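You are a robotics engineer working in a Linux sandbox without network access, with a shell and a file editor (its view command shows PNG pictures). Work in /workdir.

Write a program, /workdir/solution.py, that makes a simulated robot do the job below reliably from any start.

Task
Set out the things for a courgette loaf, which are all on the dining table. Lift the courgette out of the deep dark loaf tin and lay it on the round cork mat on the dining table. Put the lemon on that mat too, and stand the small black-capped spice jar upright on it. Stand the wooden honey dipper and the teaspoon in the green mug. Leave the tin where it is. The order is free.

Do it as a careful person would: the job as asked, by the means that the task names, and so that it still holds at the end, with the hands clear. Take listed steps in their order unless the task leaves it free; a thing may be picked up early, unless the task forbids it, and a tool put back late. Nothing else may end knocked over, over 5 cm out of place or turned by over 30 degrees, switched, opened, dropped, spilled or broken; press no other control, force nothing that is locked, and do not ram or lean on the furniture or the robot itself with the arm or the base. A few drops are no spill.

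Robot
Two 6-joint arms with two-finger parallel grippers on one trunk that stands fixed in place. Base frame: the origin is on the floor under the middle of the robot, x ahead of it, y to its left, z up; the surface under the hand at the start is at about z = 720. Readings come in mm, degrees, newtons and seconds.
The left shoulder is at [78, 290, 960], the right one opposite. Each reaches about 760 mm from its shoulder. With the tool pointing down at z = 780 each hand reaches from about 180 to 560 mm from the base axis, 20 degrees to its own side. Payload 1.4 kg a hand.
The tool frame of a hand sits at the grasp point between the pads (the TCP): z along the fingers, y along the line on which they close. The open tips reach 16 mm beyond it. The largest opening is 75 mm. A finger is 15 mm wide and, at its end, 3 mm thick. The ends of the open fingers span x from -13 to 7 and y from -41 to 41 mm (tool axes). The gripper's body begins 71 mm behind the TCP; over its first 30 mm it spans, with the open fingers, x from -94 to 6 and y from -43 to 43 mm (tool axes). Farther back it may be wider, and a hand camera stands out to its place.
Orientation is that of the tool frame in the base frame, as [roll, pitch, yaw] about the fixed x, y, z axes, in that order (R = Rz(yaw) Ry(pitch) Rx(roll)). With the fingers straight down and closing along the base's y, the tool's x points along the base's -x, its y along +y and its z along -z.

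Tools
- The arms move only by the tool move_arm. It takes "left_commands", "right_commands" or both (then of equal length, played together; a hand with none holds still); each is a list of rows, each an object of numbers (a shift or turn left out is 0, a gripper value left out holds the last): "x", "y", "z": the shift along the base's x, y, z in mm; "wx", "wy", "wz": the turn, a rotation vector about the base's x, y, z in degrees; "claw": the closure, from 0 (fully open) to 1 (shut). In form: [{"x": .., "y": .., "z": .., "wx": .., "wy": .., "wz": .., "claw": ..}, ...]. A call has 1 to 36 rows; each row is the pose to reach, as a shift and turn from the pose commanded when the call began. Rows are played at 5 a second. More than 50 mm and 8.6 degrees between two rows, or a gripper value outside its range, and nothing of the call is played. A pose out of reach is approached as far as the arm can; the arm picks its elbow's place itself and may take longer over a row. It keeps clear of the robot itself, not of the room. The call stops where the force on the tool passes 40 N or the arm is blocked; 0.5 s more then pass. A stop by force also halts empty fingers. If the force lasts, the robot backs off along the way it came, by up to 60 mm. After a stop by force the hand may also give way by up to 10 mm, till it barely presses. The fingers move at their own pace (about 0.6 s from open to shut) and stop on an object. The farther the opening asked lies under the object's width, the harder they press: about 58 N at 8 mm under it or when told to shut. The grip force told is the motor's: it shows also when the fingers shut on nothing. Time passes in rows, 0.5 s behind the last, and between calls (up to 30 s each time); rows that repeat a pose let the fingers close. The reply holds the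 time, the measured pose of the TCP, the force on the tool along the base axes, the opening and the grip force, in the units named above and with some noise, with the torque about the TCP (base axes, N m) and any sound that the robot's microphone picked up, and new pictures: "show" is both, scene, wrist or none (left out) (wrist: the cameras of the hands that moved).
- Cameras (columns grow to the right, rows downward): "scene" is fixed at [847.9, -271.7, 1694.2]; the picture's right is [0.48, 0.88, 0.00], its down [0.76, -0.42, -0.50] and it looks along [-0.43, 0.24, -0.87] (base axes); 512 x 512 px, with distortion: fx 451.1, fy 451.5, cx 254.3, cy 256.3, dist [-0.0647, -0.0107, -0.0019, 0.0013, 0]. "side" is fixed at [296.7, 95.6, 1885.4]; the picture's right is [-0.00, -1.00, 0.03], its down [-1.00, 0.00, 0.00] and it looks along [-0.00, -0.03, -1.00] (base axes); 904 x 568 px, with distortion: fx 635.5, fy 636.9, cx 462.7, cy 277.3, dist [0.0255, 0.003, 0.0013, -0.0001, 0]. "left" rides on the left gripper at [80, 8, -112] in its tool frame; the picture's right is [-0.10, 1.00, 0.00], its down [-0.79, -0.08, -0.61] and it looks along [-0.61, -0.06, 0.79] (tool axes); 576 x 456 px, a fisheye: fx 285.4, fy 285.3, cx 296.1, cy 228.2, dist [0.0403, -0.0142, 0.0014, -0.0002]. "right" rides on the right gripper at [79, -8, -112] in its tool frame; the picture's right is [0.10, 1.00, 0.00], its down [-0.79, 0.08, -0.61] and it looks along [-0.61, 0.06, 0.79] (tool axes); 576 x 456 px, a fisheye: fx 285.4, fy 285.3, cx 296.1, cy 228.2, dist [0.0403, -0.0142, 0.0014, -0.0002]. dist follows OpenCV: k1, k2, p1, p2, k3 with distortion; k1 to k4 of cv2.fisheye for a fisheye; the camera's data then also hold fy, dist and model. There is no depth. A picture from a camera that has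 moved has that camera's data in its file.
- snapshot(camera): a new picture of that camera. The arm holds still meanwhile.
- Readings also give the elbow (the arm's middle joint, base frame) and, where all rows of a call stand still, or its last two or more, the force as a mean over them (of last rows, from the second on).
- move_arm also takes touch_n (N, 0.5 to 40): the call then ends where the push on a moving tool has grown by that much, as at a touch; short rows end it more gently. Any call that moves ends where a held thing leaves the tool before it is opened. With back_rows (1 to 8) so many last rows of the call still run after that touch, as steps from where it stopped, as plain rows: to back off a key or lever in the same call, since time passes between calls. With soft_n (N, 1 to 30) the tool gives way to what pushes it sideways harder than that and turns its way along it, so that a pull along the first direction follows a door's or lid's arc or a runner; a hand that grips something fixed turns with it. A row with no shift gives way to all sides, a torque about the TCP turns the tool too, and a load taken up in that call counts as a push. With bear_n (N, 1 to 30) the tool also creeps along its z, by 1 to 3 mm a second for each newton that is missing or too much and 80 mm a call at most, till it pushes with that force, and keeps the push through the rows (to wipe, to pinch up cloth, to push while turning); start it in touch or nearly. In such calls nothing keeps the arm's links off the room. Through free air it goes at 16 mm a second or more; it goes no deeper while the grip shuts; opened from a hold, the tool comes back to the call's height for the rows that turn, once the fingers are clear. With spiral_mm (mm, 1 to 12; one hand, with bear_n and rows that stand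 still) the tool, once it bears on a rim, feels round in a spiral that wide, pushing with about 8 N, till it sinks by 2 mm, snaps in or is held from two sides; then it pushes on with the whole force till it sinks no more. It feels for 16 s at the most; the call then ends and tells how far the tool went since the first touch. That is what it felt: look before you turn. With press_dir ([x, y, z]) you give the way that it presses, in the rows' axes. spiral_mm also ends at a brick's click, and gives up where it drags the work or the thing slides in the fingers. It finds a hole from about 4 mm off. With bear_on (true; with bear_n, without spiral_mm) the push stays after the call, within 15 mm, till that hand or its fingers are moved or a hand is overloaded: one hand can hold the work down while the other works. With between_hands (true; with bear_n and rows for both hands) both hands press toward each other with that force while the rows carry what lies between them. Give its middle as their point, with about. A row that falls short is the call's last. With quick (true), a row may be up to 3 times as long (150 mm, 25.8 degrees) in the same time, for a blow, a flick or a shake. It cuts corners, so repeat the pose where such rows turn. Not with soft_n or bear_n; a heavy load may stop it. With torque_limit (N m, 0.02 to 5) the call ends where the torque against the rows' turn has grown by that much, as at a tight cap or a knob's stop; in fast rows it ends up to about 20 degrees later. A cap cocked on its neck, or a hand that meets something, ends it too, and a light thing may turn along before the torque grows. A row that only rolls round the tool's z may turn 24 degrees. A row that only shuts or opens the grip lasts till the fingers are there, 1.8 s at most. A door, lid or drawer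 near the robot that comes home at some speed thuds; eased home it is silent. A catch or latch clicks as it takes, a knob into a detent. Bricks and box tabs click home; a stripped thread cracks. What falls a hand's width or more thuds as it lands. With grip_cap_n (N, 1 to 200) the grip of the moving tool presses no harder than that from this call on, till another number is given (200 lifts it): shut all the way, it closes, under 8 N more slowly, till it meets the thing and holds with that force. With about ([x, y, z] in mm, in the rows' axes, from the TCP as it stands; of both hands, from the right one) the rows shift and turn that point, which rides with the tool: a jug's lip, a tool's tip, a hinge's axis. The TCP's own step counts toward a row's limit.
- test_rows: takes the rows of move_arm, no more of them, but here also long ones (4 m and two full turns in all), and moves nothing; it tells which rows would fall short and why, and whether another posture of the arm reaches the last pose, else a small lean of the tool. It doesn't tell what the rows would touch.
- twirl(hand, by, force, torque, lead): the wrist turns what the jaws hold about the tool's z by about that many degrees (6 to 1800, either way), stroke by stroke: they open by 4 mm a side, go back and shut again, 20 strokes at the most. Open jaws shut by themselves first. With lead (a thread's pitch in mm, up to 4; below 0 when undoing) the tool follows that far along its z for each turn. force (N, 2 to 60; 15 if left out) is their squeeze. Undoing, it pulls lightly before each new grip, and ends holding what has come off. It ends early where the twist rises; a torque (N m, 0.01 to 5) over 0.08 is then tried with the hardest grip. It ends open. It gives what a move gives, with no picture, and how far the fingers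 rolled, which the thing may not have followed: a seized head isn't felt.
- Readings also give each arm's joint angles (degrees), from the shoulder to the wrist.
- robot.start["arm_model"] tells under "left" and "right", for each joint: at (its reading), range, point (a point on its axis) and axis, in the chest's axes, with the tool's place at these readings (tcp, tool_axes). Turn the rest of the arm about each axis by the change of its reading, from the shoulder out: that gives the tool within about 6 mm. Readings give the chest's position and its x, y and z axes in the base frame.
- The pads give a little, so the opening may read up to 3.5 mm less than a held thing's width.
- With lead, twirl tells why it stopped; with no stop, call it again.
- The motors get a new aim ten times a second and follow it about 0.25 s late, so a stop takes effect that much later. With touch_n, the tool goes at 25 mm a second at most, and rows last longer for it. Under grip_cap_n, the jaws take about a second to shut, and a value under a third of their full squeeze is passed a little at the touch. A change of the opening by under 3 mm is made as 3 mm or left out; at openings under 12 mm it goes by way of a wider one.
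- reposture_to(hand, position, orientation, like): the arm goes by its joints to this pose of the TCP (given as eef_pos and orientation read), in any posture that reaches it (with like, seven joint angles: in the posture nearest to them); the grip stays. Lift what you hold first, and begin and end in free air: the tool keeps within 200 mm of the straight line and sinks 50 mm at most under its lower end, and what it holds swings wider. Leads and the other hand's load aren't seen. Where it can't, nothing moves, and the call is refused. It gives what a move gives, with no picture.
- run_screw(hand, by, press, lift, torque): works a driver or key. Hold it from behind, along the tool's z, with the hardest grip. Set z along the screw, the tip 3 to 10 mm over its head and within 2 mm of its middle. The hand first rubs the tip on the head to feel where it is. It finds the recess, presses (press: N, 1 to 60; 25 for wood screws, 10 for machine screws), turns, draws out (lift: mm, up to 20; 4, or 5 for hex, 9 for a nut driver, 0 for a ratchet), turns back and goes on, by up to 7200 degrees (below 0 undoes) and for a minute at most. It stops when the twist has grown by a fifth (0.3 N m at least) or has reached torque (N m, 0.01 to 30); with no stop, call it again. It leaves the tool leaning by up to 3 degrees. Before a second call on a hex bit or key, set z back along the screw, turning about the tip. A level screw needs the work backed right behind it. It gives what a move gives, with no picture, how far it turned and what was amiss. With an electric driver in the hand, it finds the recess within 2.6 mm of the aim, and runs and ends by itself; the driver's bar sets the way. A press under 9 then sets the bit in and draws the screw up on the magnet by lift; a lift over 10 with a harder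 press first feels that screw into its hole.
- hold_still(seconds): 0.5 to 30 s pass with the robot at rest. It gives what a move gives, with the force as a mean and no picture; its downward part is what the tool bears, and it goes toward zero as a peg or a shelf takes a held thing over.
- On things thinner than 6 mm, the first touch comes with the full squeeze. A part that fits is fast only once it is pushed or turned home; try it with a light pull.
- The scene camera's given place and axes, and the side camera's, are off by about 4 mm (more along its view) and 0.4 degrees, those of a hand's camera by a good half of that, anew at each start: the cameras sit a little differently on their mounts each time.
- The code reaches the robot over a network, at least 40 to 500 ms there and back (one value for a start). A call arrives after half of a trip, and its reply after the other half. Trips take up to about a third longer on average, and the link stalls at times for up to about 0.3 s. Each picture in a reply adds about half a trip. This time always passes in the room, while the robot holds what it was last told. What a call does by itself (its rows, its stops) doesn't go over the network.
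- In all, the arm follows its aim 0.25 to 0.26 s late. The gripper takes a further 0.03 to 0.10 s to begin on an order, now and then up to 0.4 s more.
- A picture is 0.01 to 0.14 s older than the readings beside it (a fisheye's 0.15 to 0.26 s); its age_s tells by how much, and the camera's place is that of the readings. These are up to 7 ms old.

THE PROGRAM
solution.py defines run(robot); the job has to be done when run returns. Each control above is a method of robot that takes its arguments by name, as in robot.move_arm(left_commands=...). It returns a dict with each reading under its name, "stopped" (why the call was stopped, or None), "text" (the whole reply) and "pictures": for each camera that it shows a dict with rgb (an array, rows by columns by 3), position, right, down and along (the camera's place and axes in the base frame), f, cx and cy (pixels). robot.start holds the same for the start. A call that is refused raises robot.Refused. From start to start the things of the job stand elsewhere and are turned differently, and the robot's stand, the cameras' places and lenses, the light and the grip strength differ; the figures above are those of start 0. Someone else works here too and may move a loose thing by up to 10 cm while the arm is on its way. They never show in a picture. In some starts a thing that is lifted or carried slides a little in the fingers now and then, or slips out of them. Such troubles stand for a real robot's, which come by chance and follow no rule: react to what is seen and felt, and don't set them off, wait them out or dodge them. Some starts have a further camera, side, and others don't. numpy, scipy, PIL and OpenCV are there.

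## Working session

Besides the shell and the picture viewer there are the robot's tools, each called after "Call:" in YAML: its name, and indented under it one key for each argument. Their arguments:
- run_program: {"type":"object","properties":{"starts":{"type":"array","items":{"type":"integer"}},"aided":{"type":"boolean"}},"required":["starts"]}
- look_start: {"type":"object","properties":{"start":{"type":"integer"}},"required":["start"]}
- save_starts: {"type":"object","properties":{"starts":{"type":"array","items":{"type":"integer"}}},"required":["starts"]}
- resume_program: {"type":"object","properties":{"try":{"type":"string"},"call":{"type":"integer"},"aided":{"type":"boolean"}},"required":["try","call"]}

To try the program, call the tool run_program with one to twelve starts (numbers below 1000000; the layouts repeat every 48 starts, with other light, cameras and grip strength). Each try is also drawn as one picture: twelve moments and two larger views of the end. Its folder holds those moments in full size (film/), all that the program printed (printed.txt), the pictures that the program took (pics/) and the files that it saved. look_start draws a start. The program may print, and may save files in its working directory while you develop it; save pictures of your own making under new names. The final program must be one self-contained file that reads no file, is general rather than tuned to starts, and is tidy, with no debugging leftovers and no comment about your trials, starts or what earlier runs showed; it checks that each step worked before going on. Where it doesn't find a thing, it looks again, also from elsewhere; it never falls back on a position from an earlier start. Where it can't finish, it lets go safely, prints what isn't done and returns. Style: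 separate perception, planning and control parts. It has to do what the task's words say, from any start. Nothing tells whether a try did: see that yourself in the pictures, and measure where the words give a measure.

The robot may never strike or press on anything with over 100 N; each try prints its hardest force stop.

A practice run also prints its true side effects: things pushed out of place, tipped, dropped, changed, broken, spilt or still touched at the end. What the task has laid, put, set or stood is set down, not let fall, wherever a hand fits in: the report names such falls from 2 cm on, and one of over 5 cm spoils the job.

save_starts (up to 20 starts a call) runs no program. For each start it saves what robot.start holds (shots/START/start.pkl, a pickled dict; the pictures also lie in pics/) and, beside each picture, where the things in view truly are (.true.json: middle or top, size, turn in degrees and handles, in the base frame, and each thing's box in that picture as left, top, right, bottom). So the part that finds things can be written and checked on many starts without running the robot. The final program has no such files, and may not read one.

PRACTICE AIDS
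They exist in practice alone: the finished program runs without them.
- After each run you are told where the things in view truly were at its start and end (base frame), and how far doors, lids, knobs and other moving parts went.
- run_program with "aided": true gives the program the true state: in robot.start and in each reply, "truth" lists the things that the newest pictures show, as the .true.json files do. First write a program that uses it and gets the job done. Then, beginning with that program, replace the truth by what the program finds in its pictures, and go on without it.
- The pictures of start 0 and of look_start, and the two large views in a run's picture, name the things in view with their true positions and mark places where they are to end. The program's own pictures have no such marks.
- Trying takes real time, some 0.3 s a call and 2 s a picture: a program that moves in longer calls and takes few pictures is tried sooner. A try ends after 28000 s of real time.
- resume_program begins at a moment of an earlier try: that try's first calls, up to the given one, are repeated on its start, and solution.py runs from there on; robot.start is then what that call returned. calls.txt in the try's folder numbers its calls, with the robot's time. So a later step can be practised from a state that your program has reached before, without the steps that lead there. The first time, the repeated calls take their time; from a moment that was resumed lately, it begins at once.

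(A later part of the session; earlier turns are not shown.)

```bash
cd /workdir/dev; cat parts/p2_planning.py
```

```text
# ----------------------------------------------------------------------------
# Planning
# ----------------------------------------------------------------------------

LEAST_CLEARANCE = 2.5
HOVER = 65.0
# How high a thing is carried, and how far it may slide down in the fingers unnoticed.
LIFT, SLIDE = 45.0, 18.0
PAD_POINT = {"courgette": (-4, 0, 4), "lemon": (-7, 0, -2), "jar": (-8, 0, -4), "dipper": PINCH, "spoon": PINCH}
MAT_SPOTS = {"courgette": (0, -70), "lemon": (-70, 55), "jar": (55, 65)}
CAMERA_PLACE = np.array([79.0, 0.0, -111.5])
CLEAR_SIGHT = 22.0

# For each way of taking a thing, the least, the best and the greatest of: the
# place along the thing, the fingers' lean along it, their swing round it, their
# skew about the vertical, and their opening.
GRASP_RANGES = {
    "courgette": [(-30, -12, 5), (-45, 0, 45), (-25, 0, 25), (-6, 0, 6), (54, 68, 75)],
    "lemon": [(-5, 0, 5), (-60, 0, 60), (-50, 0, 50), (-42, 0, 42), (66, 75, 75)],
    "standing jar": [(-2, 0, 6), (-92, -65, -15), (-180, 0, 180), (0, 0, 0), (60, 75, 75)],
    "jar": [(-14, -8, -2), (-50, 0, 50), (-45, 0, 45), (-15, 0, 15), (58, 70, 75)],
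    "dipper": [(-50, -32, 12), (-45, 0, 50), (-30, 0, 30), (-65, 0, 65), (24, 40, 62)],
    "spoon": [(-42, -28, 20), (-45, 0, 50), (-30, 0, 30), (-65, 0, 65), (20, 36, 62)],
    "press on the head": [(5, 44, 50), (-40, 0, 40), (-35, 0, 35), (-90, 0, 90), (0, 0, 0)],
    "press on the handle": [(-62, -55, -25), (-40, 0, 40), (-35, 0, 35), (-90, 0, 90), (0, 0, 0)],
}
FREE_ANGLE = {"standing jar": 2, "press on the head": 3, "press on the handle": 3}
# Behind this place the spoon's handle lies too flat on the table to be pinched.
SPOON_ARCH = -36.0


class Choices:
    """A record whose fields are single values or equally long arrays."""

    def __getitem__(self, index):
        return type(self)(*(value[index] for value in vars(self).values()))

    def __len__(self):
        return len(self.cost)


@dataclass
class Grasp(Choices):
    """The tool's pose, its pose in the thing's frame once the fingers have shut,
    their opening before, the way up from there, and a cost."""
    tool: Pose
    hold: Pose
    opening: np.ndarray
    lift: np.ndarray
    cost: np.ndarray

    def backed(self, distance):
        return self.tool.shifted(-distance * self.tool.R[..., 2])

    def hover(self, thing):
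        """The pose from which the hand comes down, with its fingertips higher than the thing."""
        tool = self.backed(HOVER)
        return tool.shifted(np.maximum(thing.highest() + 28 - tool.p[..., 2:], 0) * Z)


@dataclass
class Spot(Choices):
    """The frame in which a thing is to end, the way back from there, and a cost."""
    frame: Pose
    entry: np.ndarray
    cost: np.ndarray


def crowding(clearance, wanted=14.0):
    return np.where(clearance < LEAST_CLEARANCE, np.inf, 6 * (np.maximum(wanted - clearance, 0) / wanted) ** 2)


def beam_distance(points):
    return box_distance(np.abs(points - BEAM_CENTRE) - BEAM_HALF) - 2


def trailed(thing, along, shifts):
    """The frames of a utensil that is drawn by a place along it, while its far end trails."""
    lead = thing.centre + along * thing.axis
    behind = lead - thing.ends()[int(along < 0)]
    axes = turn(Z, azimuth(behind + shifts) - azimuth(behind)) @ thing.frame().R
    return Pose(lead + shifts - along * axes[..., 0], axes)


def release_opening(name):
    return {"courgette": 66.0, "lemon": FULL_OPENING, "jar": 66.0}.get(name, 26.0)


def held_opening(name):
    return 2 * float(np.interp(-20, *OUTLINES[name].T))


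class Planner:
    """Chooses grasps, places, viewpoints and paths for one arm among the known things.
    The leeway lets the hand come that much closer to the tin."""

    def __init__(self, linkage, joint_error, scene, other_arm=(), leeway=0.0):
        self.linkage = linkage
        self.joints = linkage.joints
        self.body = body_balls(linkage.side)
        self.joint_error = joint_error
        self.scene = scene
        self.other_arm = other_arm
        self.leeway = leeway
        self.random = np.random.default_rng(scene.looks)

    def joint_room(self, q):
        motors = q - self.joint_error
        return np.nan_to_num(np.minimum(motors - JOINT_LOW, JOINT_HIGH - motors), nan=-30.0)

    def strain(self, q):
        """A cost that grows near the joints' limits and is infinite beyond them."""
        room = self.joint_room(q)
        cost = 3 * (np.maximum(1 - room / [10, 10, 22, 10, 20, 10], 0) ** 2).sum(-1)
        return np.where(room.min(-1) < 0, np.inf, cost)

    def _gap(self, centres, radii, skip=(), floor=True):
        """The least distance of balls from the robot, the things and the table."""
        gap = np.minimum(beam_distance(centres), length(centres[..., :2] - self.linkage.base.p[:2]) - 55)
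        for part in self.other_arm:
            gap = np.minimum(gap, part.distance(centres))
        for name, thing in self.scene.things.items():
            if name not in skip and (floor or name != "mat"):
                near = (length(centres - thing.centre) < thing.size + radii + 50) & (
                    centres[..., 2] < thing.highest() + radii + 50)
                gap[near] = np.minimum(gap[near], thing.distance(centres[near]) + self.leeway * (name == "tin"))
        if floor:
            gap = np.minimum(gap, centres[..., 2] - (TABLE_Z if self.scene.things else MUG_RIM))
        return np.minimum((gap - radii).min(-1), 50)

    def hand_gap(self, q, opening, around=None, held=None):
        """The arm's clearance. The fingers' ends may be at a thing that they are around,
        and then also at the table. The robot itself shuns its beam by its readings."""
        q = np.nan_to_num(q)
        fingers, radii = finger_balls(opening)
        centres = self.linkage.tool(q).place(fingers)
        ends = radii < 4
        body, body_radii = self.linkage.balls(q)
        nominal = NOMINAL[self.linkage.side].tool(q - self.joint_error)
        return np.min([(beam_distance(nominal.place(fingers)) - radii).min(-1),
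                       (beam_distance(nominal.place(self.body[:, :3])) - self.body[:, 3]).min(-1),
                       self._gap(body, body_radii, (held,)),
                       self._gap(centres[..., ~ends, :], radii[~ends], (held,)),
                       self._gap(centres[..., ends, :], radii[ends], (held, around), floor=around is None)], 0)

    def load_gap(self, thing, frames, skip=(), floor=True):
        along, radii = thing.balls()
        return self._gap(frames.place(np.outer(along, X)), radii, (thing.name, *skip), floor)

    # Grasps

    def _settled(self, thing, tool, opening):
        """Moves tools along their fingers so that these touch the table for a thin
        thing and stay above it for a thick one. Also tells how far they went on."""
        centres, radii = finger_balls(opening)
        support = self.scene.support(thing)
        height = (tool.place(centres)[..., 2] - radii).min(-1) - support
        thin = thing.name in UTENSILS and thing.lowest() < support + 6 and abs(thing.axis[2]) < 0.2
        drop = height if thin else np.minimum(height - 5, 0)
        return tool.shifted(tool.R[..., 2] * (drop / np.maximum(-tool.R[..., 2, 2], 0.3))[..., None]), drop

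    def _ways_in(self, thing, grasps):
        return np.array([self.joints(tool) for tool in (*map(grasps.backed, (0, 20, 42)), grasps.hover(thing))])

    def _hands_at(self, thing, samples, flips):
        """The hand's poses that the samples describe, the places of the thing between
        the fingers, and how far the tools went on along these."""
        along, lean, swing, skew, opening = samples.T
        pivot = thing.centre + along[:, None] * thing.axis
        twist = Pose(pivot - apply(turn(Z, skew), pivot), turn(Z, skew))
        frames = twist * thing.frame()
        axes = frames.R @ turn(X, swing) @ turn(Y, -lean) @ np.diag([1.0, -1, -1]) @ turn(Z, 180 * flips)
        tool, drop = self._settled(thing, Pose(pivot - apply(axes, PAD_POINT[thing.name]), axes), opening)
        return Grasp(tool, frames.inverse() * tool, opening, np.zeros_like(pivot), np.zeros(len(pivot))), pivot, drop

    def _grasps_from(self, thing, samples, flips):
        """The grasps that the samples describe, and by how much each is within what is possible."""
        grasps, pivot, drop = self._hands_at(thing, samples, flips)
        tool, opening, skew = grasps.tool, grasps.opening, samples[:, 3]
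        ways = self._ways_in(thing, grasps)
        room = self.joint_room(ways).min((0, 2))
        fingers, radii = finger_balls(opening)
        play = (thing.distance(tool.place(fingers)) - radii).min(-1)
        tips = tool.place(np.stack([np.outer(opening, side * Y / 2) + 16 * Z for side in (-1, 1)], 1))
        reach = 4 - (tips[..., 2].max(-1) - pivot[:, 2]) if thing.name in UTENSILS else 12 + drop
        if thing.name == "spoon":
            reach = np.minimum(reach, 0.6 * ((tips.mean(1) - thing.centre) @ thing.axis - SPOON_ARCH))
        gap = np.full(len(pivot), -20.0)
        near = np.flatnonzero((room > -6) & (reach > -6) & (play > -2))
        gap[near] = self.hand_gap(ways[:, near], opening[near], around=thing.name).min(0)
        if not thing.upright:
            gap = np.minimum(gap, self.load_gap(thing, tool * grasps.hold.inverse(), floor=False)
                             + 8 + 60 / (1 + np.abs(skew)))
        grasps.cost = (self.strain(ways).max(0) + crowding(gap) + crowding(play, 12.0) + np.where(reach < 0, np.inf, 0)
                       + (np.minimum(drop, 0) / 7) ** 2)
        if thing.name in UTENSILS:
            head_hidden = grasps.hold.R[:, 0, 0] < 0
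            grasps.cost += 2 * np.exp(-np.abs(reach) / 2) + 1.5 * head_hidden
        return grasps, np.min([gap - LEAST_CLEARANCE, play - LEAST_CLEARANCE, reach, room], 0)

    def _sampled(self, thing, way, build):
        """The best of random hand poses; where few are possible, the samples close in on these."""
        low, best, high = np.array(GRASP_RANGES[way], float).T
        spread = np.maximum(high - low, 1e-6) * [0.25, 0.3, 0.16, 0.08, 0.25]
        if way in FREE_ANGLE:
            spread[FREE_ANGLE[way]] = 2000
        plain = np.clip(best + self.random.normal(size=(2000, 5)) * spread * [1, 1, 1, 0.3, 1], low, high)
        samples = np.vstack([plain, self.random.uniform(low, high, (3000, 5))])
        flips = self.random.integers(0, 2, len(samples))
        for shrink in (0.1, 0.06, 0.04, 0.03, None):
            grasps, margin = build(thing, samples, flips)
            grasps.cost = grasps.cost + 0.25 * dot((samples - best) / spread, (samples - best) / spread)
            if (margin > 4).sum() > 60 or shrink is None:
                break
            parents = np.argsort(0.2 * np.abs(samples[:, 3]) / spread[3] - np.minimum(margin, 8))[:100].repeat(12)
            jitter = shrink * (high - low) * self.random.normal(size=(len(parents), 5))
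            jitter[::12] = 0
            samples, flips = np.clip(samples[parents] + jitter, low, high), flips[parents]
        order = np.argsort(grasps.cost)[:500]
        return grasps[order[np.isfinite(grasps.cost[order])]]

    def grasps(self, thing):
        way = "standing jar" if thing.upright else thing.name
        return self._with_lifts(thing, self._sampled(thing, way, self._grasps_from))

    def _with_lifts(self, thing, grasps):
        """Adds to each grasp the best way to lift the thing clear."""
        if not len(grasps):
            return grasps
        in_tin = self.scene.in_tin(thing)
        height = TABLE_Z + 84 + SLIDE - thing.lowest() if in_tin else LIFT
        back = -grasps.tool.R[..., 2] / np.maximum(-grasps.tool.R[..., 2, 2], 0.6)[..., None]
        lifts = height * np.array([np.broadcast_to(way, back.shape) for way in (Z, back, Z + 0.7 * X)])
        lifts = lifts[:1] if in_tin else lifts
        costs = np.zeros(lifts.shape[:2])
        for part in (0.5, 1.0):
            tools = grasps.tool.shifted(part * lifts)
            q = self.joints(tools)
            gap = self.hand_gap(q, held_opening(thing.name), thing.name, thing.name)
            if not in_tin:
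                gap = np.minimum(gap, self.load_gap(thing, tools * grasps.hold.inverse(), floor=False) + 6)
            costs = np.maximum(costs, self.strain(q) + crowding(gap))
        costs = 0.5 * costs + 0.3 * np.arange(len(lifts))[:, None]
        grasps = replace(grasps, lift=lifts[costs.argmin(0), np.arange(len(grasps))], cost=grasps.cost + costs.min(0))
        return grasps[np.isfinite(grasps.cost)]

    def _presses_from(self, thing, samples, flips):
        """The like of _grasps_from, for shut fingers that are set on the thing."""
        presses = self._hands_at(thing, samples, flips)[0]
        ways = self._ways_in(thing, presses)
        gap = self.hand_gap(ways, 0.0, thing.name).min(0)
        presses.cost = self.strain(ways).max(0) + crowding(gap)
        return presses, np.minimum(gap - LEAST_CLEARANCE, self.joint_room(ways).min((0, 2)))

    def drag(self, thing):
        """For a utensil that lies too tight to be pinched: shut fingers on it, and in
        place of the lift a shift that draws it into the open. None if there is none."""
        best, lowest = None, np.inf
        for way in ("press on the head", "press on the handle"):
            presses = self._sampled(thing, way, self._presses_from)[:60:3]
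            for shift, cost in zip(*self._slides(thing, presses.hold.p[0, 0])) if len(presses) else ():
                tools = [presses.tool.shifted(part * shift) for part in (0.1, 0.2, 0.4, 0.6, 0.8, 1)]
                q = np.array([self.joints(tool) for tool in (*tools, presses.hover(thing).shifted(shift))])
                costs = cost + presses.cost + (self.strain(q) + crowding(self.hand_gap(q, 0.0, thing.name) + 2)).max(0)
                if costs.min() < lowest:
                    best, lowest = replace(presses[costs.argmin()], lift=shift), costs.min()
        return best

    def _slides(self, thing, along):
        """Shifts by which a utensil may be drawn over the table, and their costs."""
        direction, distance = grid(np.arange(0, 360, 10), np.arange(50, 301, 50))
        shifts = distance[:, None] * heading(direction)
        frames = trailed(thing, along, np.linspace(0, 1, 16)[:, None, None] * shifts)
        xy = frames.p[..., :2]
        margins = np.array([self.load_gap(thing, frames, floor=False), self.scene.edge_room(xy) - 45,
                            length(xy - self.scene.things["mat"].centre[:2]) - MAT_RADIUS - 55])
        free = (margins > np.minimum(margins[:, :1], 0) - 4).all((0, 1))
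        above_handle = frames[-1].place(-30 * X[None]) + 65 * Z
        room = self._gap(above_handle, np.array([25.0]), (thing.name,), floor=False)
        backwards = np.maximum(-np.sign(along) * heading(direction) @ thing.axis, 0)
        return shifts[free], (3 * crowding(room, 50.0) + distance / 150 + 4 * backwards ** 2)[free]

    def regrasp(self, grasp, old, new):
        """The same grasp on a thing that has proved to lie a little elsewhere, or None."""
        change = (azimuth(new.axis) - azimuth(old.axis) + 180) % 360 - 180
        for swing in [0.0] if old.upright else [change] + [0.0] * int(abs(change) < 8):
            pivot = (grasp.tool.p - old.centre) @ old.axis
            tool = Pose(new.centre + pivot * new.axis, turn(Z, swing)) * grasp.tool.shifted(
                -old.centre - pivot * old.axis)
            moved = replace(grasp, tool=self._settled(new, tool, grasp.opening)[0])
            q = np.array([self.joints(moved.backed(back)) for back in (0, 20, 42)])
            if self.joint_room(q).min() > -1 and self.hand_gap(q, grasp.opening, around=new.name).min() > 0.5:
                return moved
        return None

    # Places

    def _spots_on(self, thing, rests, xy, z, cost):
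        """Frames of a thing at rest at level places, in every direction."""
        index, turns = pairs(len(xy), 24 * len(rests))
        models = [rest(thing.name, (0, 0), direction, z).frame() for rest in rests for direction in range(0, 360, 15)]
        frames = Pose(np.array([model.p for model in models]), np.array([model.R for model in models]))[turns]
        frames.p[:, :2] = xy[index]
        cost = cost[index] + crowding(self.load_gap(thing, frames, floor=False) - 8, 40.0)
        return Spot(frames, np.tile(LIFT * Z, (len(index), 1)), cost)

    def spots_on_mat(self, thing):
        middle = self.scene.things["mat"].centre[:2]
        offsets = np.column_stack(grid(np.arange(-120, 121, 24), np.arange(-120, 121, 24)))
        offsets = offsets[length(offsets) < 125]
        spots = self._spots_on(thing, [standing if thing.name == "jar" else lying], middle + offsets, MAT_Z,
                               (length(offsets - MAT_SPOTS[thing.name]) / 60) ** 2)
        along, radii = thing.balls()
        inside = MAT_RADIUS - (length(spots.frame.place(np.outer(along, X))[..., :2] - middle) + radii).max(-1)
        spots.cost = spots.cost + crowding(inside - 18, 25.0)
        return spots[np.isfinite(spots.cost)]

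    def spots_on_table(self, thing):
        """Free places on the bare table, where a thing can be put to be taken anew with ease.
        A jar that has fallen over is easy to stand up once its cap points to the arm."""
        xy = np.column_stack(grid(np.arange(270, 720, 30), np.arange(-420, 540, 30)))
        reach = length(xy - self.linkage.base.p[:2])
        usable = (self.scene.edge_room(xy) > 55) & (reach < 620)
        rests, easy_reach = ([standing, lying], 520) if thing.name == "jar" else ([lying], 380)
        goal = self.scene.things["mug" if thing.name in UTENSILS else "mat"].centre[:2]
        cost = ((reach - easy_reach) / 90) ** 2 + (length(xy - goal) / 300) ** 2
        spots = self._spots_on(thing, rests, xy[usable], TABLE_Z, cost[usable])
        if thing.name == "jar":
            cap = spots.frame.R[:, :2, 0]
            spots.cost += 14 * length(cap) + 6 * dot(cap, unit((spots.frame.p - self.linkage.base.p)[:, :2]))
        ends = spots.frame.place(np.outer(thing.outline[[0, -1], 0], X))[..., :2]
        off_mat = (length(ends - self.scene.things["mat"].centre[:2]) - MAT_RADIUS).min(-1)
        spots.cost = spots.cost + crowding(np.minimum(self.scene.edge_room(ends).min(-1) - 25, off_mat - 15), 25.0)
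        return spots[np.isfinite(spots.cost)]

    def spots_in_mug(self, thing):
        """Frames of a utensil that stands head down in the mug, leaning a little."""
        mug = self.scene.things["mug"]
        lean, towards, aside, spin, above = grid([3, 10, 17, 22], np.arange(0, 360, 30), [-11, 0, 11],
                                                 np.arange(0, 360, 15), [1, 11])
        axes = turn(Z, towards) @ turn(Y, 90 + lean) @ turn(X, spin)
        middle = np.array([*mug.centre[:2], MUG_FLOOR + 45]) + aside[:, None] * heading(towards + 90)
        tips = middle + axes[..., 0] * ((45 - above) / np.cos(np.radians(lean)))[:, None]
        frames = Pose(tips - thing.outline[-1, 0] * axes[..., 0], axes)
        entry = np.array([*mug.centre[:2], MUG_RIM + 12 + SLIDE]) - tips
        along, radii = thing.balls()
        wall = other = np.full(len(lean), np.inf)
        for part in np.linspace(0, 1, 6):
            way = frames.shifted(part * entry)
            wall = np.minimum(wall, (mug.distance(way.place(np.outer(along, X))) - radii).min(-1))
            other = np.minimum(other, self.load_gap(thing, way, ("mug",), floor=False))
        cost = 0.6 * crowding(wall, 20.0) + (np.maximum(6 - other, 0) / 12) ** 2 + 0.3 * (lean < 5) + above / 12
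        return Spot(frames, entry, cost)[np.isfinite(cost)]

    def goal_spots(self, thing):
        return self.spots_in_mug(thing) if thing.name in UTENSILS else self.spots_on_mat(thing)

    def _place_costs(self, hold, spots, start):
        """Costs, as far as the joints tell, of bringing holds to spots. A utensil
        had best lean away from the hand, and so from the next one."""
        tool = spots.frame * hold
        q = self.joints(tool)
        cost = spots.cost + np.maximum(self.strain(q), self.strain(self.joints(tool.shifted(spots.entry))))
        leaning = dot(spots.frame.R[:, :2, 0], unit(tool.R[:, :2, 2])) * (spots.frame.R[:, 2, 0] < -0.7)
        return cost + 3 * leaning + np.nan_to_num(length((q - start) / [150, 150, 150, 120, 80, 200]))

    def place_cost(self, name, tool, entry):
        """The cost of the arm's closeness to things on its way in and out."""
        shut, spread = held_opening(name), release_opening(name)
        ways = [(tool, spread), (tool.shifted(0.5 * entry), shut), (tool.shifted(entry), shut),
                (tool.shifted(-30 * tool.R[..., 2]), spread), (tool.shifted(-HOVER * tool.R[..., 2]), spread)]
        costs = []
        for way, opening in ways:
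            q = self.joints(way)
            costs.append(crowding(self.hand_gap(q, opening, name, name)) + np.where(np.isinf(self.strain(q)), np.inf, 0))
        return np.max(costs, 0)

    def _cheapest(self, name, holds, spots, costs):
        """Checks pairs of a hold and a spot for clearance, from the cheapest on."""
        order = np.argsort(costs)
        order = order[np.isfinite(costs[order])][:4000]
        best, lowest = None, np.inf
        for first in range(0, len(order), 250):
            batch = order[first:first + 250]
            if costs[batch[0]] >= lowest - 0.3:
                break
            total = costs[batch] + self.place_cost(name, spots.frame[batch] * holds[batch], spots.entry[batch])
            if total.min() < lowest:
                best, lowest = batch[total.argmin()], total.min()
        return best, lowest

    def pick_and_place(self, thing, grasps, spots):
        """The best grasp and spot, and their cost; None and infinity if there are none."""
        if not len(grasps) or not len(spots):
            return None, None, np.inf
        count = len(grasps) * len(spots)
        picked, placed = np.divmod(self.random.choice(count, min(count, 90000), replace=False), len(spots))
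        holds, spots = grasps.hold[picked], spots[placed]
        costs = grasps.cost[picked] + self._place_costs(holds, spots, self.joints(grasps.tool)[picked])
        best, cost = self._cheapest(thing.name, holds, spots, costs)
        return (None, None, np.inf) if best is None else (grasps[picked[best]], spots[best], cost)

    def to_goal(self, thing):
        return self.pick_and_place(thing, self.grasps(thing), self.goal_spots(thing))[0]

    def to_better_place(self, thing):
        return self.pick_and_place(thing, self.grasps(thing), self.spots_on_table(thing))[0]

    def place(self, load, q, spots):
        """The best spot for a thing in the hand (given in the tool's frame), or None."""
        if not len(spots):
            return None
        holds = load.frame().inverse()[None][np.zeros(len(spots), int)]
        best, _ = self._cheapest(load.name, holds, spots, self._place_costs(holds, spots, q))
        return None if best is None else spots[best]

    # Ways and viewpoints

    def path(self, start, goal, opening, load=None):
        """Joint angles along a free curve that stays low and short, or None."""
        if np.isnan(goal).any():
            return None
        ends = self.linkage.tool(np.array([start, goal]))
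        shifts = np.column_stack(grid([0, 90], [0], [0, 45, 90, 150, 230]))
        handles = [self.joints(ends[k].shifted(shifts)) for k in (0, 1)]
        handles = np.stack([handle[index] for handle, index in zip(handles, pairs(len(shifts), len(shifts)))], 1)
        handles = handles[np.isfinite(handles).all((1, 2))]
        t = np.linspace(0, 1, 25)
        weights = np.column_stack([(1 - t) ** 3, 3 * t * (1 - t) ** 2, 3 * t * t * (1 - t), t ** 3])
        best, lowest = None, np.inf
        for spread in (16.0, 9.0, 5.0, None):
            knots = np.concatenate([np.broadcast_to(start, (len(handles), 1, 6)), handles,
                                    np.broadcast_to(goal, (len(handles), 1, 6))], 1)
            curves = weights @ knots
            danger, cost = self._path_costs(curves, opening, load)
            cost = cost + 20 * danger
            if np.where(danger > 0, np.inf, cost).min() < lowest:
                index = np.where(danger > 0, np.inf, cost).argmin()
                best, lowest = curves[index], cost[index]
            if lowest < 6 or spread is None:
                break
            handles = handles[np.argsort(cost)[:10]].repeat(15, 0)
            handles = handles + spread * self.random.normal(size=handles.shape)
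        return best

    def _path_costs(self, curves, opening, load):
        """How far each curve is from being safe, and its cost. Near its ends a curve
        may be as close to things as these are."""
        tools = self.linkage.tool(curves)
        gap = self.hand_gap(curves, opening)
        cost = length(np.diff(tools.p, axis=1)).sum(1) / 400 + length(np.diff(curves, axis=1)).sum(1) / 300
        if load is not None:
            frames = tools * load.frame()
            gap = np.min([gap, self.load_gap(load, frames), self.load_gap(load, frames.shifted(-SLIDE * Z))], 0)
            cost += (frames.p[..., 2].max(1) - frames.p[:, [0, -1], 2].max(1)) / 50
            cost += np.maximum(50 - self.scene.edge_room(frames.p[..., :2]), 0).mean(1) / 10
        from_ends = [length(tools.p - tools.p[:, [k]]) + 2 * length(curves - curves[:, [k]]) for k in (0, -1)]
        wanted, least = (np.minimum(most, np.minimum(gap[:, [0]] + slope * from_ends[0], gap[:, [-1]] + slope * from_ends[1]))
                         for most, slope in ((32, 0.3), (12, 0.03)))
        room = self.joint_room(curves).min(-1)
        danger = np.maximum(least - 2 - gap, np.minimum(room[:, [0, -1]].min(1, keepdims=True), 0) - 0.1 - room)
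        return np.maximum(danger, 0).max(1), cost + 10 * (np.maximum(wanted - gap, 0) / 25).max(1) ** 2

    def way_out(self, q, opening, around):
        """The pose to which the hand can draw back most safely."""
        tool = self.linkage.tool(q)
        ways = unit(np.outer([1, 1, 0.4, 0], -tool.R[:, 2]) + np.outer([0, 0.4, 1, 1], Z))
        ways = np.vstack([HOVER * ways, 0.5 * HOVER * ways])
        q = self.joints(tool.shifted(np.array([0.3, 0.6, 1.0])[:, None, None] * ways))
        gaps = np.minimum(self.hand_gap(q, opening, around, around), 8).sum(0)
        return tool.shifted(ways[(gaps + np.minimum(self.joint_room(q).min((0, 2)), 0) - 0.3 * np.arange(8)).argmax()])

    def viewpoint(self, start, target, distance, slopes=(0, 15, 30, 45), preferred=None, avoid=()):
        """Joint angles from which the hand's camera sees the target clear of the fingers, or None.
        A line of sight is preferred along the given one, and unlike those to avoid."""
        bearing, slope, roll, far = grid(np.arange(0, 360, 20), slopes, np.arange(0, 360, 30), [0.85, 1.0, 1.3])
        axes = turn(Z, bearing) @ turn(Y, 180 - slope) @ turn(Z, roll)
        sight = axes[..., 2]
        eyes = target - (far * distance)[:, None] * sight
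        axes = axes @ turn(Y, CLEAR_SIGHT)
        q = self.joints(Pose(eyes - axes @ CAMERA_PLACE, axes))
        cost = (self.strain(q) + np.nan_to_num(length((q - start) / 120)) + 4 * np.abs(far - 1)
                + (slope - slopes[0]) / 40 + np.where(behind_beam(eyes, target), np.inf, 0))
        if preferred is not None:
            cost += 4 * (1 - np.abs(sight @ preferred))
        for other in avoid:
            cost += 4 * np.maximum(1 - angle_between(sight, other) / 35, 0)
        order = np.argsort(cost)[:300]
        order = order[np.isfinite(cost[order])]
        line = target - np.linspace(60, distance, 12)[:, None] * sight[order, None]
        blocked = self._gap(line, np.zeros(12), UTENSILS, floor=False) < 12
        cost = cost[order] + crowding(self.hand_gap(q[order], FULL_OPENING) - 15, 25.0) + 5 * blocked
        return q[order[cost.argmin()]] if np.isfinite(cost).any() else None
```

```bash
cd /workdir/dev; cat parts/p3_control.py parts/p4_job.py
```

```text
# ----------------------------------------------------------------------------
# Control
# ----------------------------------------------------------------------------

MOST_ROWS = 36
# Paces: the most that the tool shifts, that it turns and that a joint turns in one row.
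FREE_PACE, LOADED_PACE, NEAR_PACE = (42.0, 7.5, 12.0), (30.0, 6.5, 9.0), (11.0, 3.5, 2.0)
FRICTION = np.array([0.26, 0.065, 0.1, 0.25, 0.35, 0.32])
FRICTION_PER_NM = np.array([0.0, 0.07, 0.08, 0.17, 0.15, 0.0])
ON_THE_TABLE = {"bear_n": 3, "press_dir": [0, 0, -1]}


class Setback(Exception):
    """A step did not work as planned."""


class Arm:
    """Drives one arm and its gripper. Poses and joint angles are the true ones,
    as far as the calibration knows them."""

    def __init__(self, robot, side, calibration):
        self.robot = robot
        self.side = side
        self.calibration = calibration
        self.reply = robot.start
        self.lag = np.zeros(6)
        self.load = None
        self.gripping = self.slipped = False

    @property
    def reading(self):
        axes = Rotation.from_euler("xyz", self.reply[f"{self.side}_orientation"], degrees=True).as_matrix()
        return Pose(np.array(self.reply[f"{self.side}_eef_pos"], float), axes)

    @property
    def motors(self):
        angles, mirror = self.reply[f"{self.side}_joint angles"], -SIDE[self.side]
        coarse = np.array([mirror * angles[0], angles[1], angles[3], angles[4],
                           mirror * (angles[5] - 90), mirror * angles[6]])
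        fine = NOMINAL[self.side].joints(self.reading)
        return fine if (np.abs(fine - coarse) < 1).all() else coarse

    @property
    def joint_error(self):
        return self.calibration.joint_error(self.side, self.motors)

    @property
    def joints(self):
        return self.motors + self.joint_error

    @property
    def linkage(self):
        return self.calibration.linkage(self.side)

    @property
    def tool(self):
        return self.linkage.tool(self.joints)

    @property
    def opening(self):
        return self.reply[f"{self.side}_gripper_width"]

    def _call(self, rows, **options):
        try:
            self.reply = self.robot.move_arm(**{f"{self.side}_commands": rows}, **options)
        except self.robot.Refused as refusal:
            raise Setback(f"a move was refused: {refusal}") from refusal
        if self.reply["stopped"]:
            self.slipped |= "left the tool" in self.reply["stopped"]
            raise Setback(f"a move was stopped: {self.reply['stopped']}")

    def _friction(self, motors):
        """The angles by which the joints trail their commands."""
        return FRICTION + FRICTION_PER_NM * np.abs(NOMINAL[self.side].torques(motors, 0.0))

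    def _play(self, commands, opening=None, pressing=False, **options):
        """Plays joint commands. In free air the lag behind them can only be friction's."""
        claw = {} if opening is None else {"claw": float(np.clip(1 - opening / FULL_OPENING, 0, 1))}
        while len(commands):
            origin, poses = NOMINAL[self.side].tool(self.motors + self.lag), NOMINAL[self.side].tool(commands)
            steps = np.hstack([poses.p - origin.p, rotation_vector(poses.R @ origin.R.T)])[:MOST_ROWS]
            count = np.append(length(steps[:, 3:]) < 160, False).argmin()
            self.lag = np.zeros(6)
            self._call([dict(zip(("x", "y", "z", "wx", "wy", "wz"), step.tolist()), **claw) for step in steps[:count]],
                       **options)
            most = np.inf if pressing else self._friction(self.motors) + 0.3
            self.lag, commands = np.clip(commands[count - 1] - self.motors, -most, most), commands[count:]
            if length(self.reading.p - poses.p[count - 1]) > 60:
                raise Setback("the arm fell short of its aim")

    def follow(self, path, pace=None, **manner):
        """Follows joint angles, with a soft start and stop. Each joint's command leads by its friction."""
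        pace = pace or (FREE_PACE if self.load is None else LOADED_PACE)
        path = np.array([q - self.calibration.joint_error(self.side, q - self.joint_error) for q in path])
        path[0], lags = self.motors, [self.lag]
        for before, after in zip(path, path[1:]):
            band = self._friction(after)
            lags.append(np.clip(lags[-1] + 3 * (after - before), np.minimum(-band, lags[-1]), np.maximum(band, lags[-1])))
        path = path + lags
        poses = NOMINAL[self.side].tool(path)
        steps = [length(np.diff(poses.p, axis=0)), length(rotation_vector(poses.R[1:] @ transposed(poses.R[:-1]))),
                 np.abs(np.diff(path, axis=0)).max(1)]
        progress = np.append(0, np.cumsum((np.transpose(steps) / pace).max(1) + 1e-6))
        rows = np.arange(int(np.ceil(progress[-1])) + 2)
        speeds = np.minimum(np.minimum(rows, rows[::-1]) + 0.5, 2)
        moments = progress[-1] * np.cumsum(speeds) / speeds.sum()
        self._play(np.column_stack([np.interp(moments, progress, q) for q in path.T]), **manner)

    def straight(self, goal, **manner):
        path = self.linkage.joints(self.tool.towards(goal, np.linspace(0, 1, 9)))
        path = path[np.isfinite(path).all(1)]
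        if len(path) < 7:
            raise Setback("a pose is out of reach")
        self.follow(path, NEAR_PACE, **manner)

    def settle(self, goal, within):
        """Goes straight to a pose and corrects what friction leaves."""
        misses = []
        for attempt in range(6):
            self.straight(goal)
            misses.append(goal.p - self.tool.p)
            if length(misses[-1]) < within + 0.6 * attempt:
                break
            if attempt > 1 and length(sum(misses[-3:])) > 30:
                raise Setback("something holds the hand back")

    def land(self, goal):
        """Sinks through a pose, step by step, till what the hand holds bears it up."""
        self.straight(goal.shifted(28 * Z))
        for height in np.arange(21, -30, -7):
            before = self.tool.p[2]
            self.straight(goal.shifted(height * Z), pressing=True)
            if self.tool.p[2] > max(goal.p[2] + height + 4, before - 3):
                return self.relax()
        raise Setback("nothing bears it up")

    def relax(self):
        """Takes back what the command lies beyond the arm."""
        self._play(self.motors[None])

    def bear_down(self):
        """Sets the fingertips lightly on the table."""
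        self._call([{"z": 0.0}] * 6, **ON_THE_TABLE)

    def grip(self, force, on_the_table=False):
        """Shuts the fingers, which they do slowly under a small force."""
        self.gripping, self.slipped = True, False
        rows = [{"claw": 1.0}] * (14 if force < 8 else 8)
        self._call(rows, grip_cap_n=force, **(ON_THE_TABLE if on_the_table else {}))

    def open(self, opening):
        self.gripping = False
        self._call([{"claw": max(1 - opening / FULL_OPENING, 0.0)}] * 2)


# ----------------------------------------------------------------------------
# The job
# ----------------------------------------------------------------------------

# The things in the order of work, each with the arm that is tried first.
USUAL_SIDE = {"courgette": "right", "lemon": "right", "jar": "right", "dipper": "left", "spoon": "left"}
OTHER_SIDE = {"left": "right", "right": "left"}
GRIP_FORCE = {"courgette": 16, "lemon": 10, "jar": 20, "dipper": 15, "spoon": 7}
HELD_WIDTH = {"courgette": (28, 54), "lemon": (42, 72), "jar": (30, 52), "dipper": (3, 16), "spoon": (0.4, 16)}
# A spoon that has rolled between the fingers is held by its faces, and then firmly.
FLAT_WIDTH, FLAT_FORCE = 4.0, 35
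MASS = {"courgette": 0.25, "lemon": 0.11, "jar": 0.1, "dipper": 0.02, "spoon": 0.02}
SURVEY = {"left": [(540, 260), (400, 60), (270, 200)], "right": [(500, -160), (470, 60), (270, -20)]}
OUTSKIRTS = [(380, 330), (650, 120), (350, -260), (650, -200), (560, -420), (230, 100)]
PARKED = np.array([60.0, -5, 95, 80, 0, 0])
ROUNDS, ATTEMPTS = 3, 5
LEEWAY = 4.0


class Job:
    def __init__(self, robot):
        self.robot = robot
        self.calibration = Calibration()
        self.arms = {side: Arm(robot, side, self.calibration) for side in SIDE}
        self.scene = Scene(self.calibration)
        self.missing = set()
        self.leeway = 0.0

    # Looking

    def view(self, name):
        """A new view of a camera, and whether the camera's place could be checked in it."""
        camera = Camera(self.robot.snapshot(camera=name)["pictures"][name])
        others = [(arm.linkage, arm.joints, arm.opening) for arm in self.arms.values() if arm.side != name]
        if name == "scene":
            hidden = arms_mask(self.calibration.scene_camera(camera), others)
            if self.calibration.map is None:
                self.calibration.take_map(camera, hidden)
            return View(name, self.calibration.scene_camera(camera), hidden, self.calibration), True
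        arm = self.arms[name]
        hidden = (hand_mask(self.calibration.mounted(name, camera, arm.motors), arm.opening)
                  | arms_mask(self.calibration.hand_camera(name, camera, arm.motors), others))
        checked = self.calibration.register(name, camera, arm.motors, hidden)
        return View(name, self.calibration.hand_camera(name, camera, arm.motors), hidden, self.calibration), checked

    def look(self, *names):
        views = [self.view(name)[0] for name in names]
        loads = [arm.load.moved(arm.tool) for arm in self.arms.values() if arm.load]
        self.scene.update(views, *loads)
        return views

    def survey(self):
        """Looks over the table with every camera, which also shows where the hands truly are."""
        self.park_both()
        views = [self.view("scene")]
        for arm in self.arms.values():
            for xy in SURVEY[arm.side]:
                with suppress(Setback):
                    self.visit(arm, np.array([*xy, TABLE_Z]), 340)
                    views.append(self.view(arm.side))
        self.scene.update([view for view, checked in views if checked])

    def find(self, name):
        """Looks for a thing from ever other places, till it is seen. Tells whether it was."""
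        thing, lines = self.scene.things.get(name), []
        targets = [thing.centre] * 3 if thing else []
        targets += [np.array([*xy, TABLE_Z]) for xy in SURVEY["left"] + SURVEY["right"] + OUTSKIRTS]
        for count, target in enumerate(targets):
            if self.scene.is_sure(name) or name in self.missing:
                break
            with suppress(Setback):
                if count == 2:
                    self.park_both()
                    self.look("scene")
                if not self.scene.is_sure(name):
                    arm = self.arms["left" if target[1] > 30 else "right"]
                    self.visit(arm, target, 400 if name == "tin" else 270, avoid=lines[-2:])
                    lines.append(target - self.look(arm.side, "scene")[0].camera.pose.p)
        if not self.scene.is_sure(name):
            self.missing.add(name)
        return self.scene.is_sure(name)

    # Moving

    def planner(self, arm):
        other = self.arms[OTHER_SIDE[arm.side]]
        elbow, wrist, tool = other.linkage.frames(other.joints)
        parts = [Capsule(other.linkage.base.p, elbow, 60), Capsule(elbow, wrist.p, 60),
                 Capsule(wrist.p, tool.p, 60), Capsule(*tool.place(np.array([[-75.0, 0, -90], [80, 0, -120]])), 45)]
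        return Planner(arm.linkage, arm.joint_error, self.scene, parts, self.leeway)

    def travel(self, arm, goal, opening=FULL_OPENING):
        opening = arm.opening if arm.load else opening
        path = self.planner(arm).path(arm.joints, goal, max(arm.opening, opening), arm.load)
        if path is None:
            raise Setback("there is no free way")
        arm.follow(path, opening=None if arm.load else opening)

    def draw_back(self, arm, name=None):
        arm.straight(self.planner(arm).way_out(arm.joints, arm.opening, name))

    def park(self, arm):
        goal = PARKED * [SIDE[arm.side], 1, 1, 1, 1, 1]
        for _ in range(3):
            if length(goal - arm.motors) < 6:
                return
            try:
                self.travel(arm, goal + arm.joint_error)
            except Setback:
                with suppress(Setback):
                    self.draw_back(arm)

    def park_both(self):
        for arm in self.arms.values():
            self.park(arm)

    def visit(self, arm, target, distance, **wishes):
        self.park(self.arms[OTHER_SIDE[arm.side]])
        q = self.planner(arm).viewpoint(arm.joints, target, distance, **wishes)
        if q is None:
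            raise Setback("there is no viewpoint")
        self.travel(arm, q)

    # Taking

    def choose(self, name):
        """An arm and a grasp that get the thing to its goal, else such as get it to a better place."""
        thing = self.scene.things[name]
        plans = [Planner.to_goal, Planner.to_better_place] + [Planner.drag] * (name in UTENSILS)
        sides = USUAL_SIDE[name], OTHER_SIDE[USUAL_SIDE[name]]
        for leeway, plan, side in product((0.0, LEEWAY), plans, sides):
            self.leeway = leeway
            self.park(self.arms[OTHER_SIDE[side]])
            grasp = plan(self.planner(self.arms[side]), thing)
            if grasp is not None:
                self.leeway += LEEWAY / 2
                return self.arms[side], grasp
        return None, None

    def aim_anew(self, arm, name, grasp):
        """Looks at the thing from where the hand is and adapts the grasp to what is seen."""
        before = self.scene.things[name]
        self.look(arm.side)
        seen = self.scene.things[name]
        if not self.scene.is_sure(name) or length(seen.ends() - before.ends()).max() > 18:
            raise Setback("it isn't where it was")
        grasp = self.planner(arm).regrasp(grasp, before, seen)
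        if grasp is None:
            raise Setback("there is no room for the hand")
        return grasp

    def reach(self, arm, name, grasp, height):
        """Brings the hand to a height above a grasp, looking on the way. Returns the grasp as adapted."""
        self.travel(arm, arm.linkage.joints(grasp.hover(self.scene.things[name])), grasp.opening)
        above = height * Z
        for back in (30, 0):
            grasp = self.aim_anew(arm, name, grasp)
            arm.settle(grasp.backed(back).shifted(above), 2.5)
        grasp = self.aim_anew(arm, name, grasp)
        if length(grasp.tool.p + above - arm.tool.p) > 4:
            arm.settle(grasp.tool.shifted(above), 2.5)
        return grasp

    def drag(self, arm, name, grasp):
        """Draws a utensil over the table under the shut fingertips."""
        thing = self.scene.things[name]
        self.reach(arm, name, grasp, 18)
        arm.bear_down()
        self.scene.take(name)
        self.scene.release(Thing.at(name, trailed(thing, grasp.hold.p[0], grasp.lift)))
        arm.straight(arm.tool.shifted(grasp.lift), **ON_THE_TABLE)

    def take(self, arm, name, grasp):
        """Picks a thing up. Returns the spot from which it came."""
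        grasp = self.reach(arm, name, grasp, 5 * (name in UTENSILS))
        if name in UTENSILS:
            arm.bear_down()
        if arm.tool.p[2] > grasp.tool.p[2] + 8:
            raise Setback("the fingers don't get down to it")
        arm.grip(GRIP_FORCE[name], on_the_table=name in UTENSILS)
        if name == "spoon" and arm.opening < FLAT_WIDTH:
            arm.grip(FLAT_FORCE)
        if not HELD_WIDTH[name][0] < arm.opening < HELD_WIDTH[name][1]:
            raise Setback("the fingers didn't get it")
        drift = (grasp.tool.p - arm.tool.p) @ arm.tool.R * [1, 0, 1]
        arm.load = Thing.at(name, grasp.hold.inverse().shifted(drift))
        self.calibration.load[arm.side] = MASS[name]
        self.scene.take(name)
        origin = Spot(arm.tool * arm.load.frame(), grasp.lift, 0.0)
        with suppress(Setback):
            arm.settle(arm.tool.shifted(grasp.lift), 6)
        return origin

    # Putting

    @staticmethod
    def holds(arm):
        return not arm.slipped and arm.opening > HELD_WIDTH["spoon"][0]

    def check_load(self, arm):
        """Makes sure that the thing is still in the hand, and looks round."""
        if not self.holds(arm):
            raise Setback("it slipped from the fingers")
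        self.look(arm.side, "scene")

    def go_above(self, arm, spot):
        self.travel(arm, arm.linkage.joints((spot.frame * arm.load.frame().inverse()).shifted(spot.entry)))

    def lay_down(self, arm, spot):
        self.go_above(arm, spot)
        before = dict(self.scene.things)
        self.check_load(arm)
        if any(length(thing.centre - before.get(name, thing).centre) > 20 for name, thing in self.scene.things.items()):
            raise Setback("something has been moved")
        arm.land(spot.frame * arm.load.frame().inverse())

    def check_mug(self, arm, expected):
        """Makes sure that the mug is near a place, and tells how far it is off."""
        self.check_load(arm)
        shift = self.scene.things["mug"].centre - expected
        if not self.scene.is_sure("mug") or length(shift) > 12:
            raise Setback("the mug isn't where it was")
        return shift

    def stand_in_mug(self, arm, spot):
        planned = self.scene.things["mug"].centre
        self.go_above(arm, spot)
        shift = self.check_mug(arm, planned)
        before, arm.load = arm.load, self.scene.backdrop.in_hand(arm.load, arm.tool)
        tool = spot.frame.shifted(shift) * before.frame().inverse()
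        tool = tool.shifted(tool.R @ (before.head - arm.load.head))
        if angle_between(before.axis, arm.load.axis) > 15 or np.isinf(
                self.planner(arm).place_cost(before.name, tool, spot.entry)):
            raise Setback("it has moved too far in the fingers")
        arm.settle(tool.shifted(spot.entry), 2.5)
        arm.straight(tool.shifted(0.55 * spot.entry))
        self.check_mug(arm, planned + shift)
        arm.straight(tool, pressing=True)
        if arm.load.moved(arm.tool).lowest() > MUG_FLOOR + 38:
            raise Setback("something is in its way in the mug")
        arm.relax()

    def deliver(self, arm, origin):
        """Sets the load down at its goal; failing that on the table, or where it came from."""
        choices = [Planner.goal_spots] * 3 + [Planner.spots_on_table] * 2 + [None] * 2
        while choices:
            spots = choices.pop(0)
            into_mug = spots is Planner.goal_spots and arm.load.name in UTENSILS
            try:
                self.check_load(arm)
                if into_mug and not self.scene.is_sure("mug"):
                    raise Setback("the mug isn't in sight")
                planner = self.planner(arm)
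                spot = planner.place(arm.load, arm.joints, spots(planner, arm.load)) if spots else origin
                if spot is not None:
                    return (self.stand_in_mug if into_mug else self.lay_down)(arm, spot)
                choices = [other for other in choices if other is not spots]
            except Setback:
                if not self.holds(arm):
                    raise
                with suppress(Setback):
                    rise = (MUG_RIM + 12 + SLIDE if into_mug else MAT_Z + LIFT) - arm.load.moved(arm.tool).lowest()
                    arm.straight(arm.tool.shifted(max(rise, 0) * Z))
                    if into_mug and not self.scene.is_sure("mug"):
                        self.go_above(arm, origin)
        load = arm.load.moved(arm.tool)
        arm.land(arm.tool.shifted((self.scene.support(load) - load.lowest()) * Z))

    def let_go(self, arm, name):
        if arm.load:
            self.scene.release(arm.load.moved(arm.tool))
            arm.load, self.calibration.load[arm.side] = None, 0.0
        with suppress(Setback):
            if arm.gripping:
                arm.open(max(release_opening(name), arm.opening + 6))
            self.draw_back(arm, name)

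    # The whole

    def set_out(self, name):
        """Brings one thing to its goal, and looks whether it is there."""
        for _ in range(ATTEMPTS):
            for other in WEIGHTS:
                self.find(other)
            needed = [name, "mug"] if name in UTENSILS else [name]
            if self.scene.is_done(name) or not all(map(self.scene.is_sure, needed)):
                return
            arm, grasp = self.choose(name)
            if arm is None:
                return
            try:
                if grasp.opening:
                    self.deliver(arm, self.take(arm, name, grasp))
                else:
                    self.drag(arm, name, grasp)
                self.let_go(arm, name)
                if name not in UTENSILS:
                    self.look(arm.side, "scene")
            except Setback:
                self.let_go(arm, name)
                self.scene.doubted.add(name)
        self.find(name)

    def run(self):
        self.survey()
        for _ in range(ROUNDS):
            self.missing.clear()
            for name in USUAL_SIDE:
                self.set_out(name)
            self.park_both()
            self.look("scene")
            undone = [name for name in USUAL_SIDE if not self.scene.is_done(name)]
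            if not undone:
                return
        print("Not done:", ", ".join(undone))


def run(robot):
    Job(robot).run()
```

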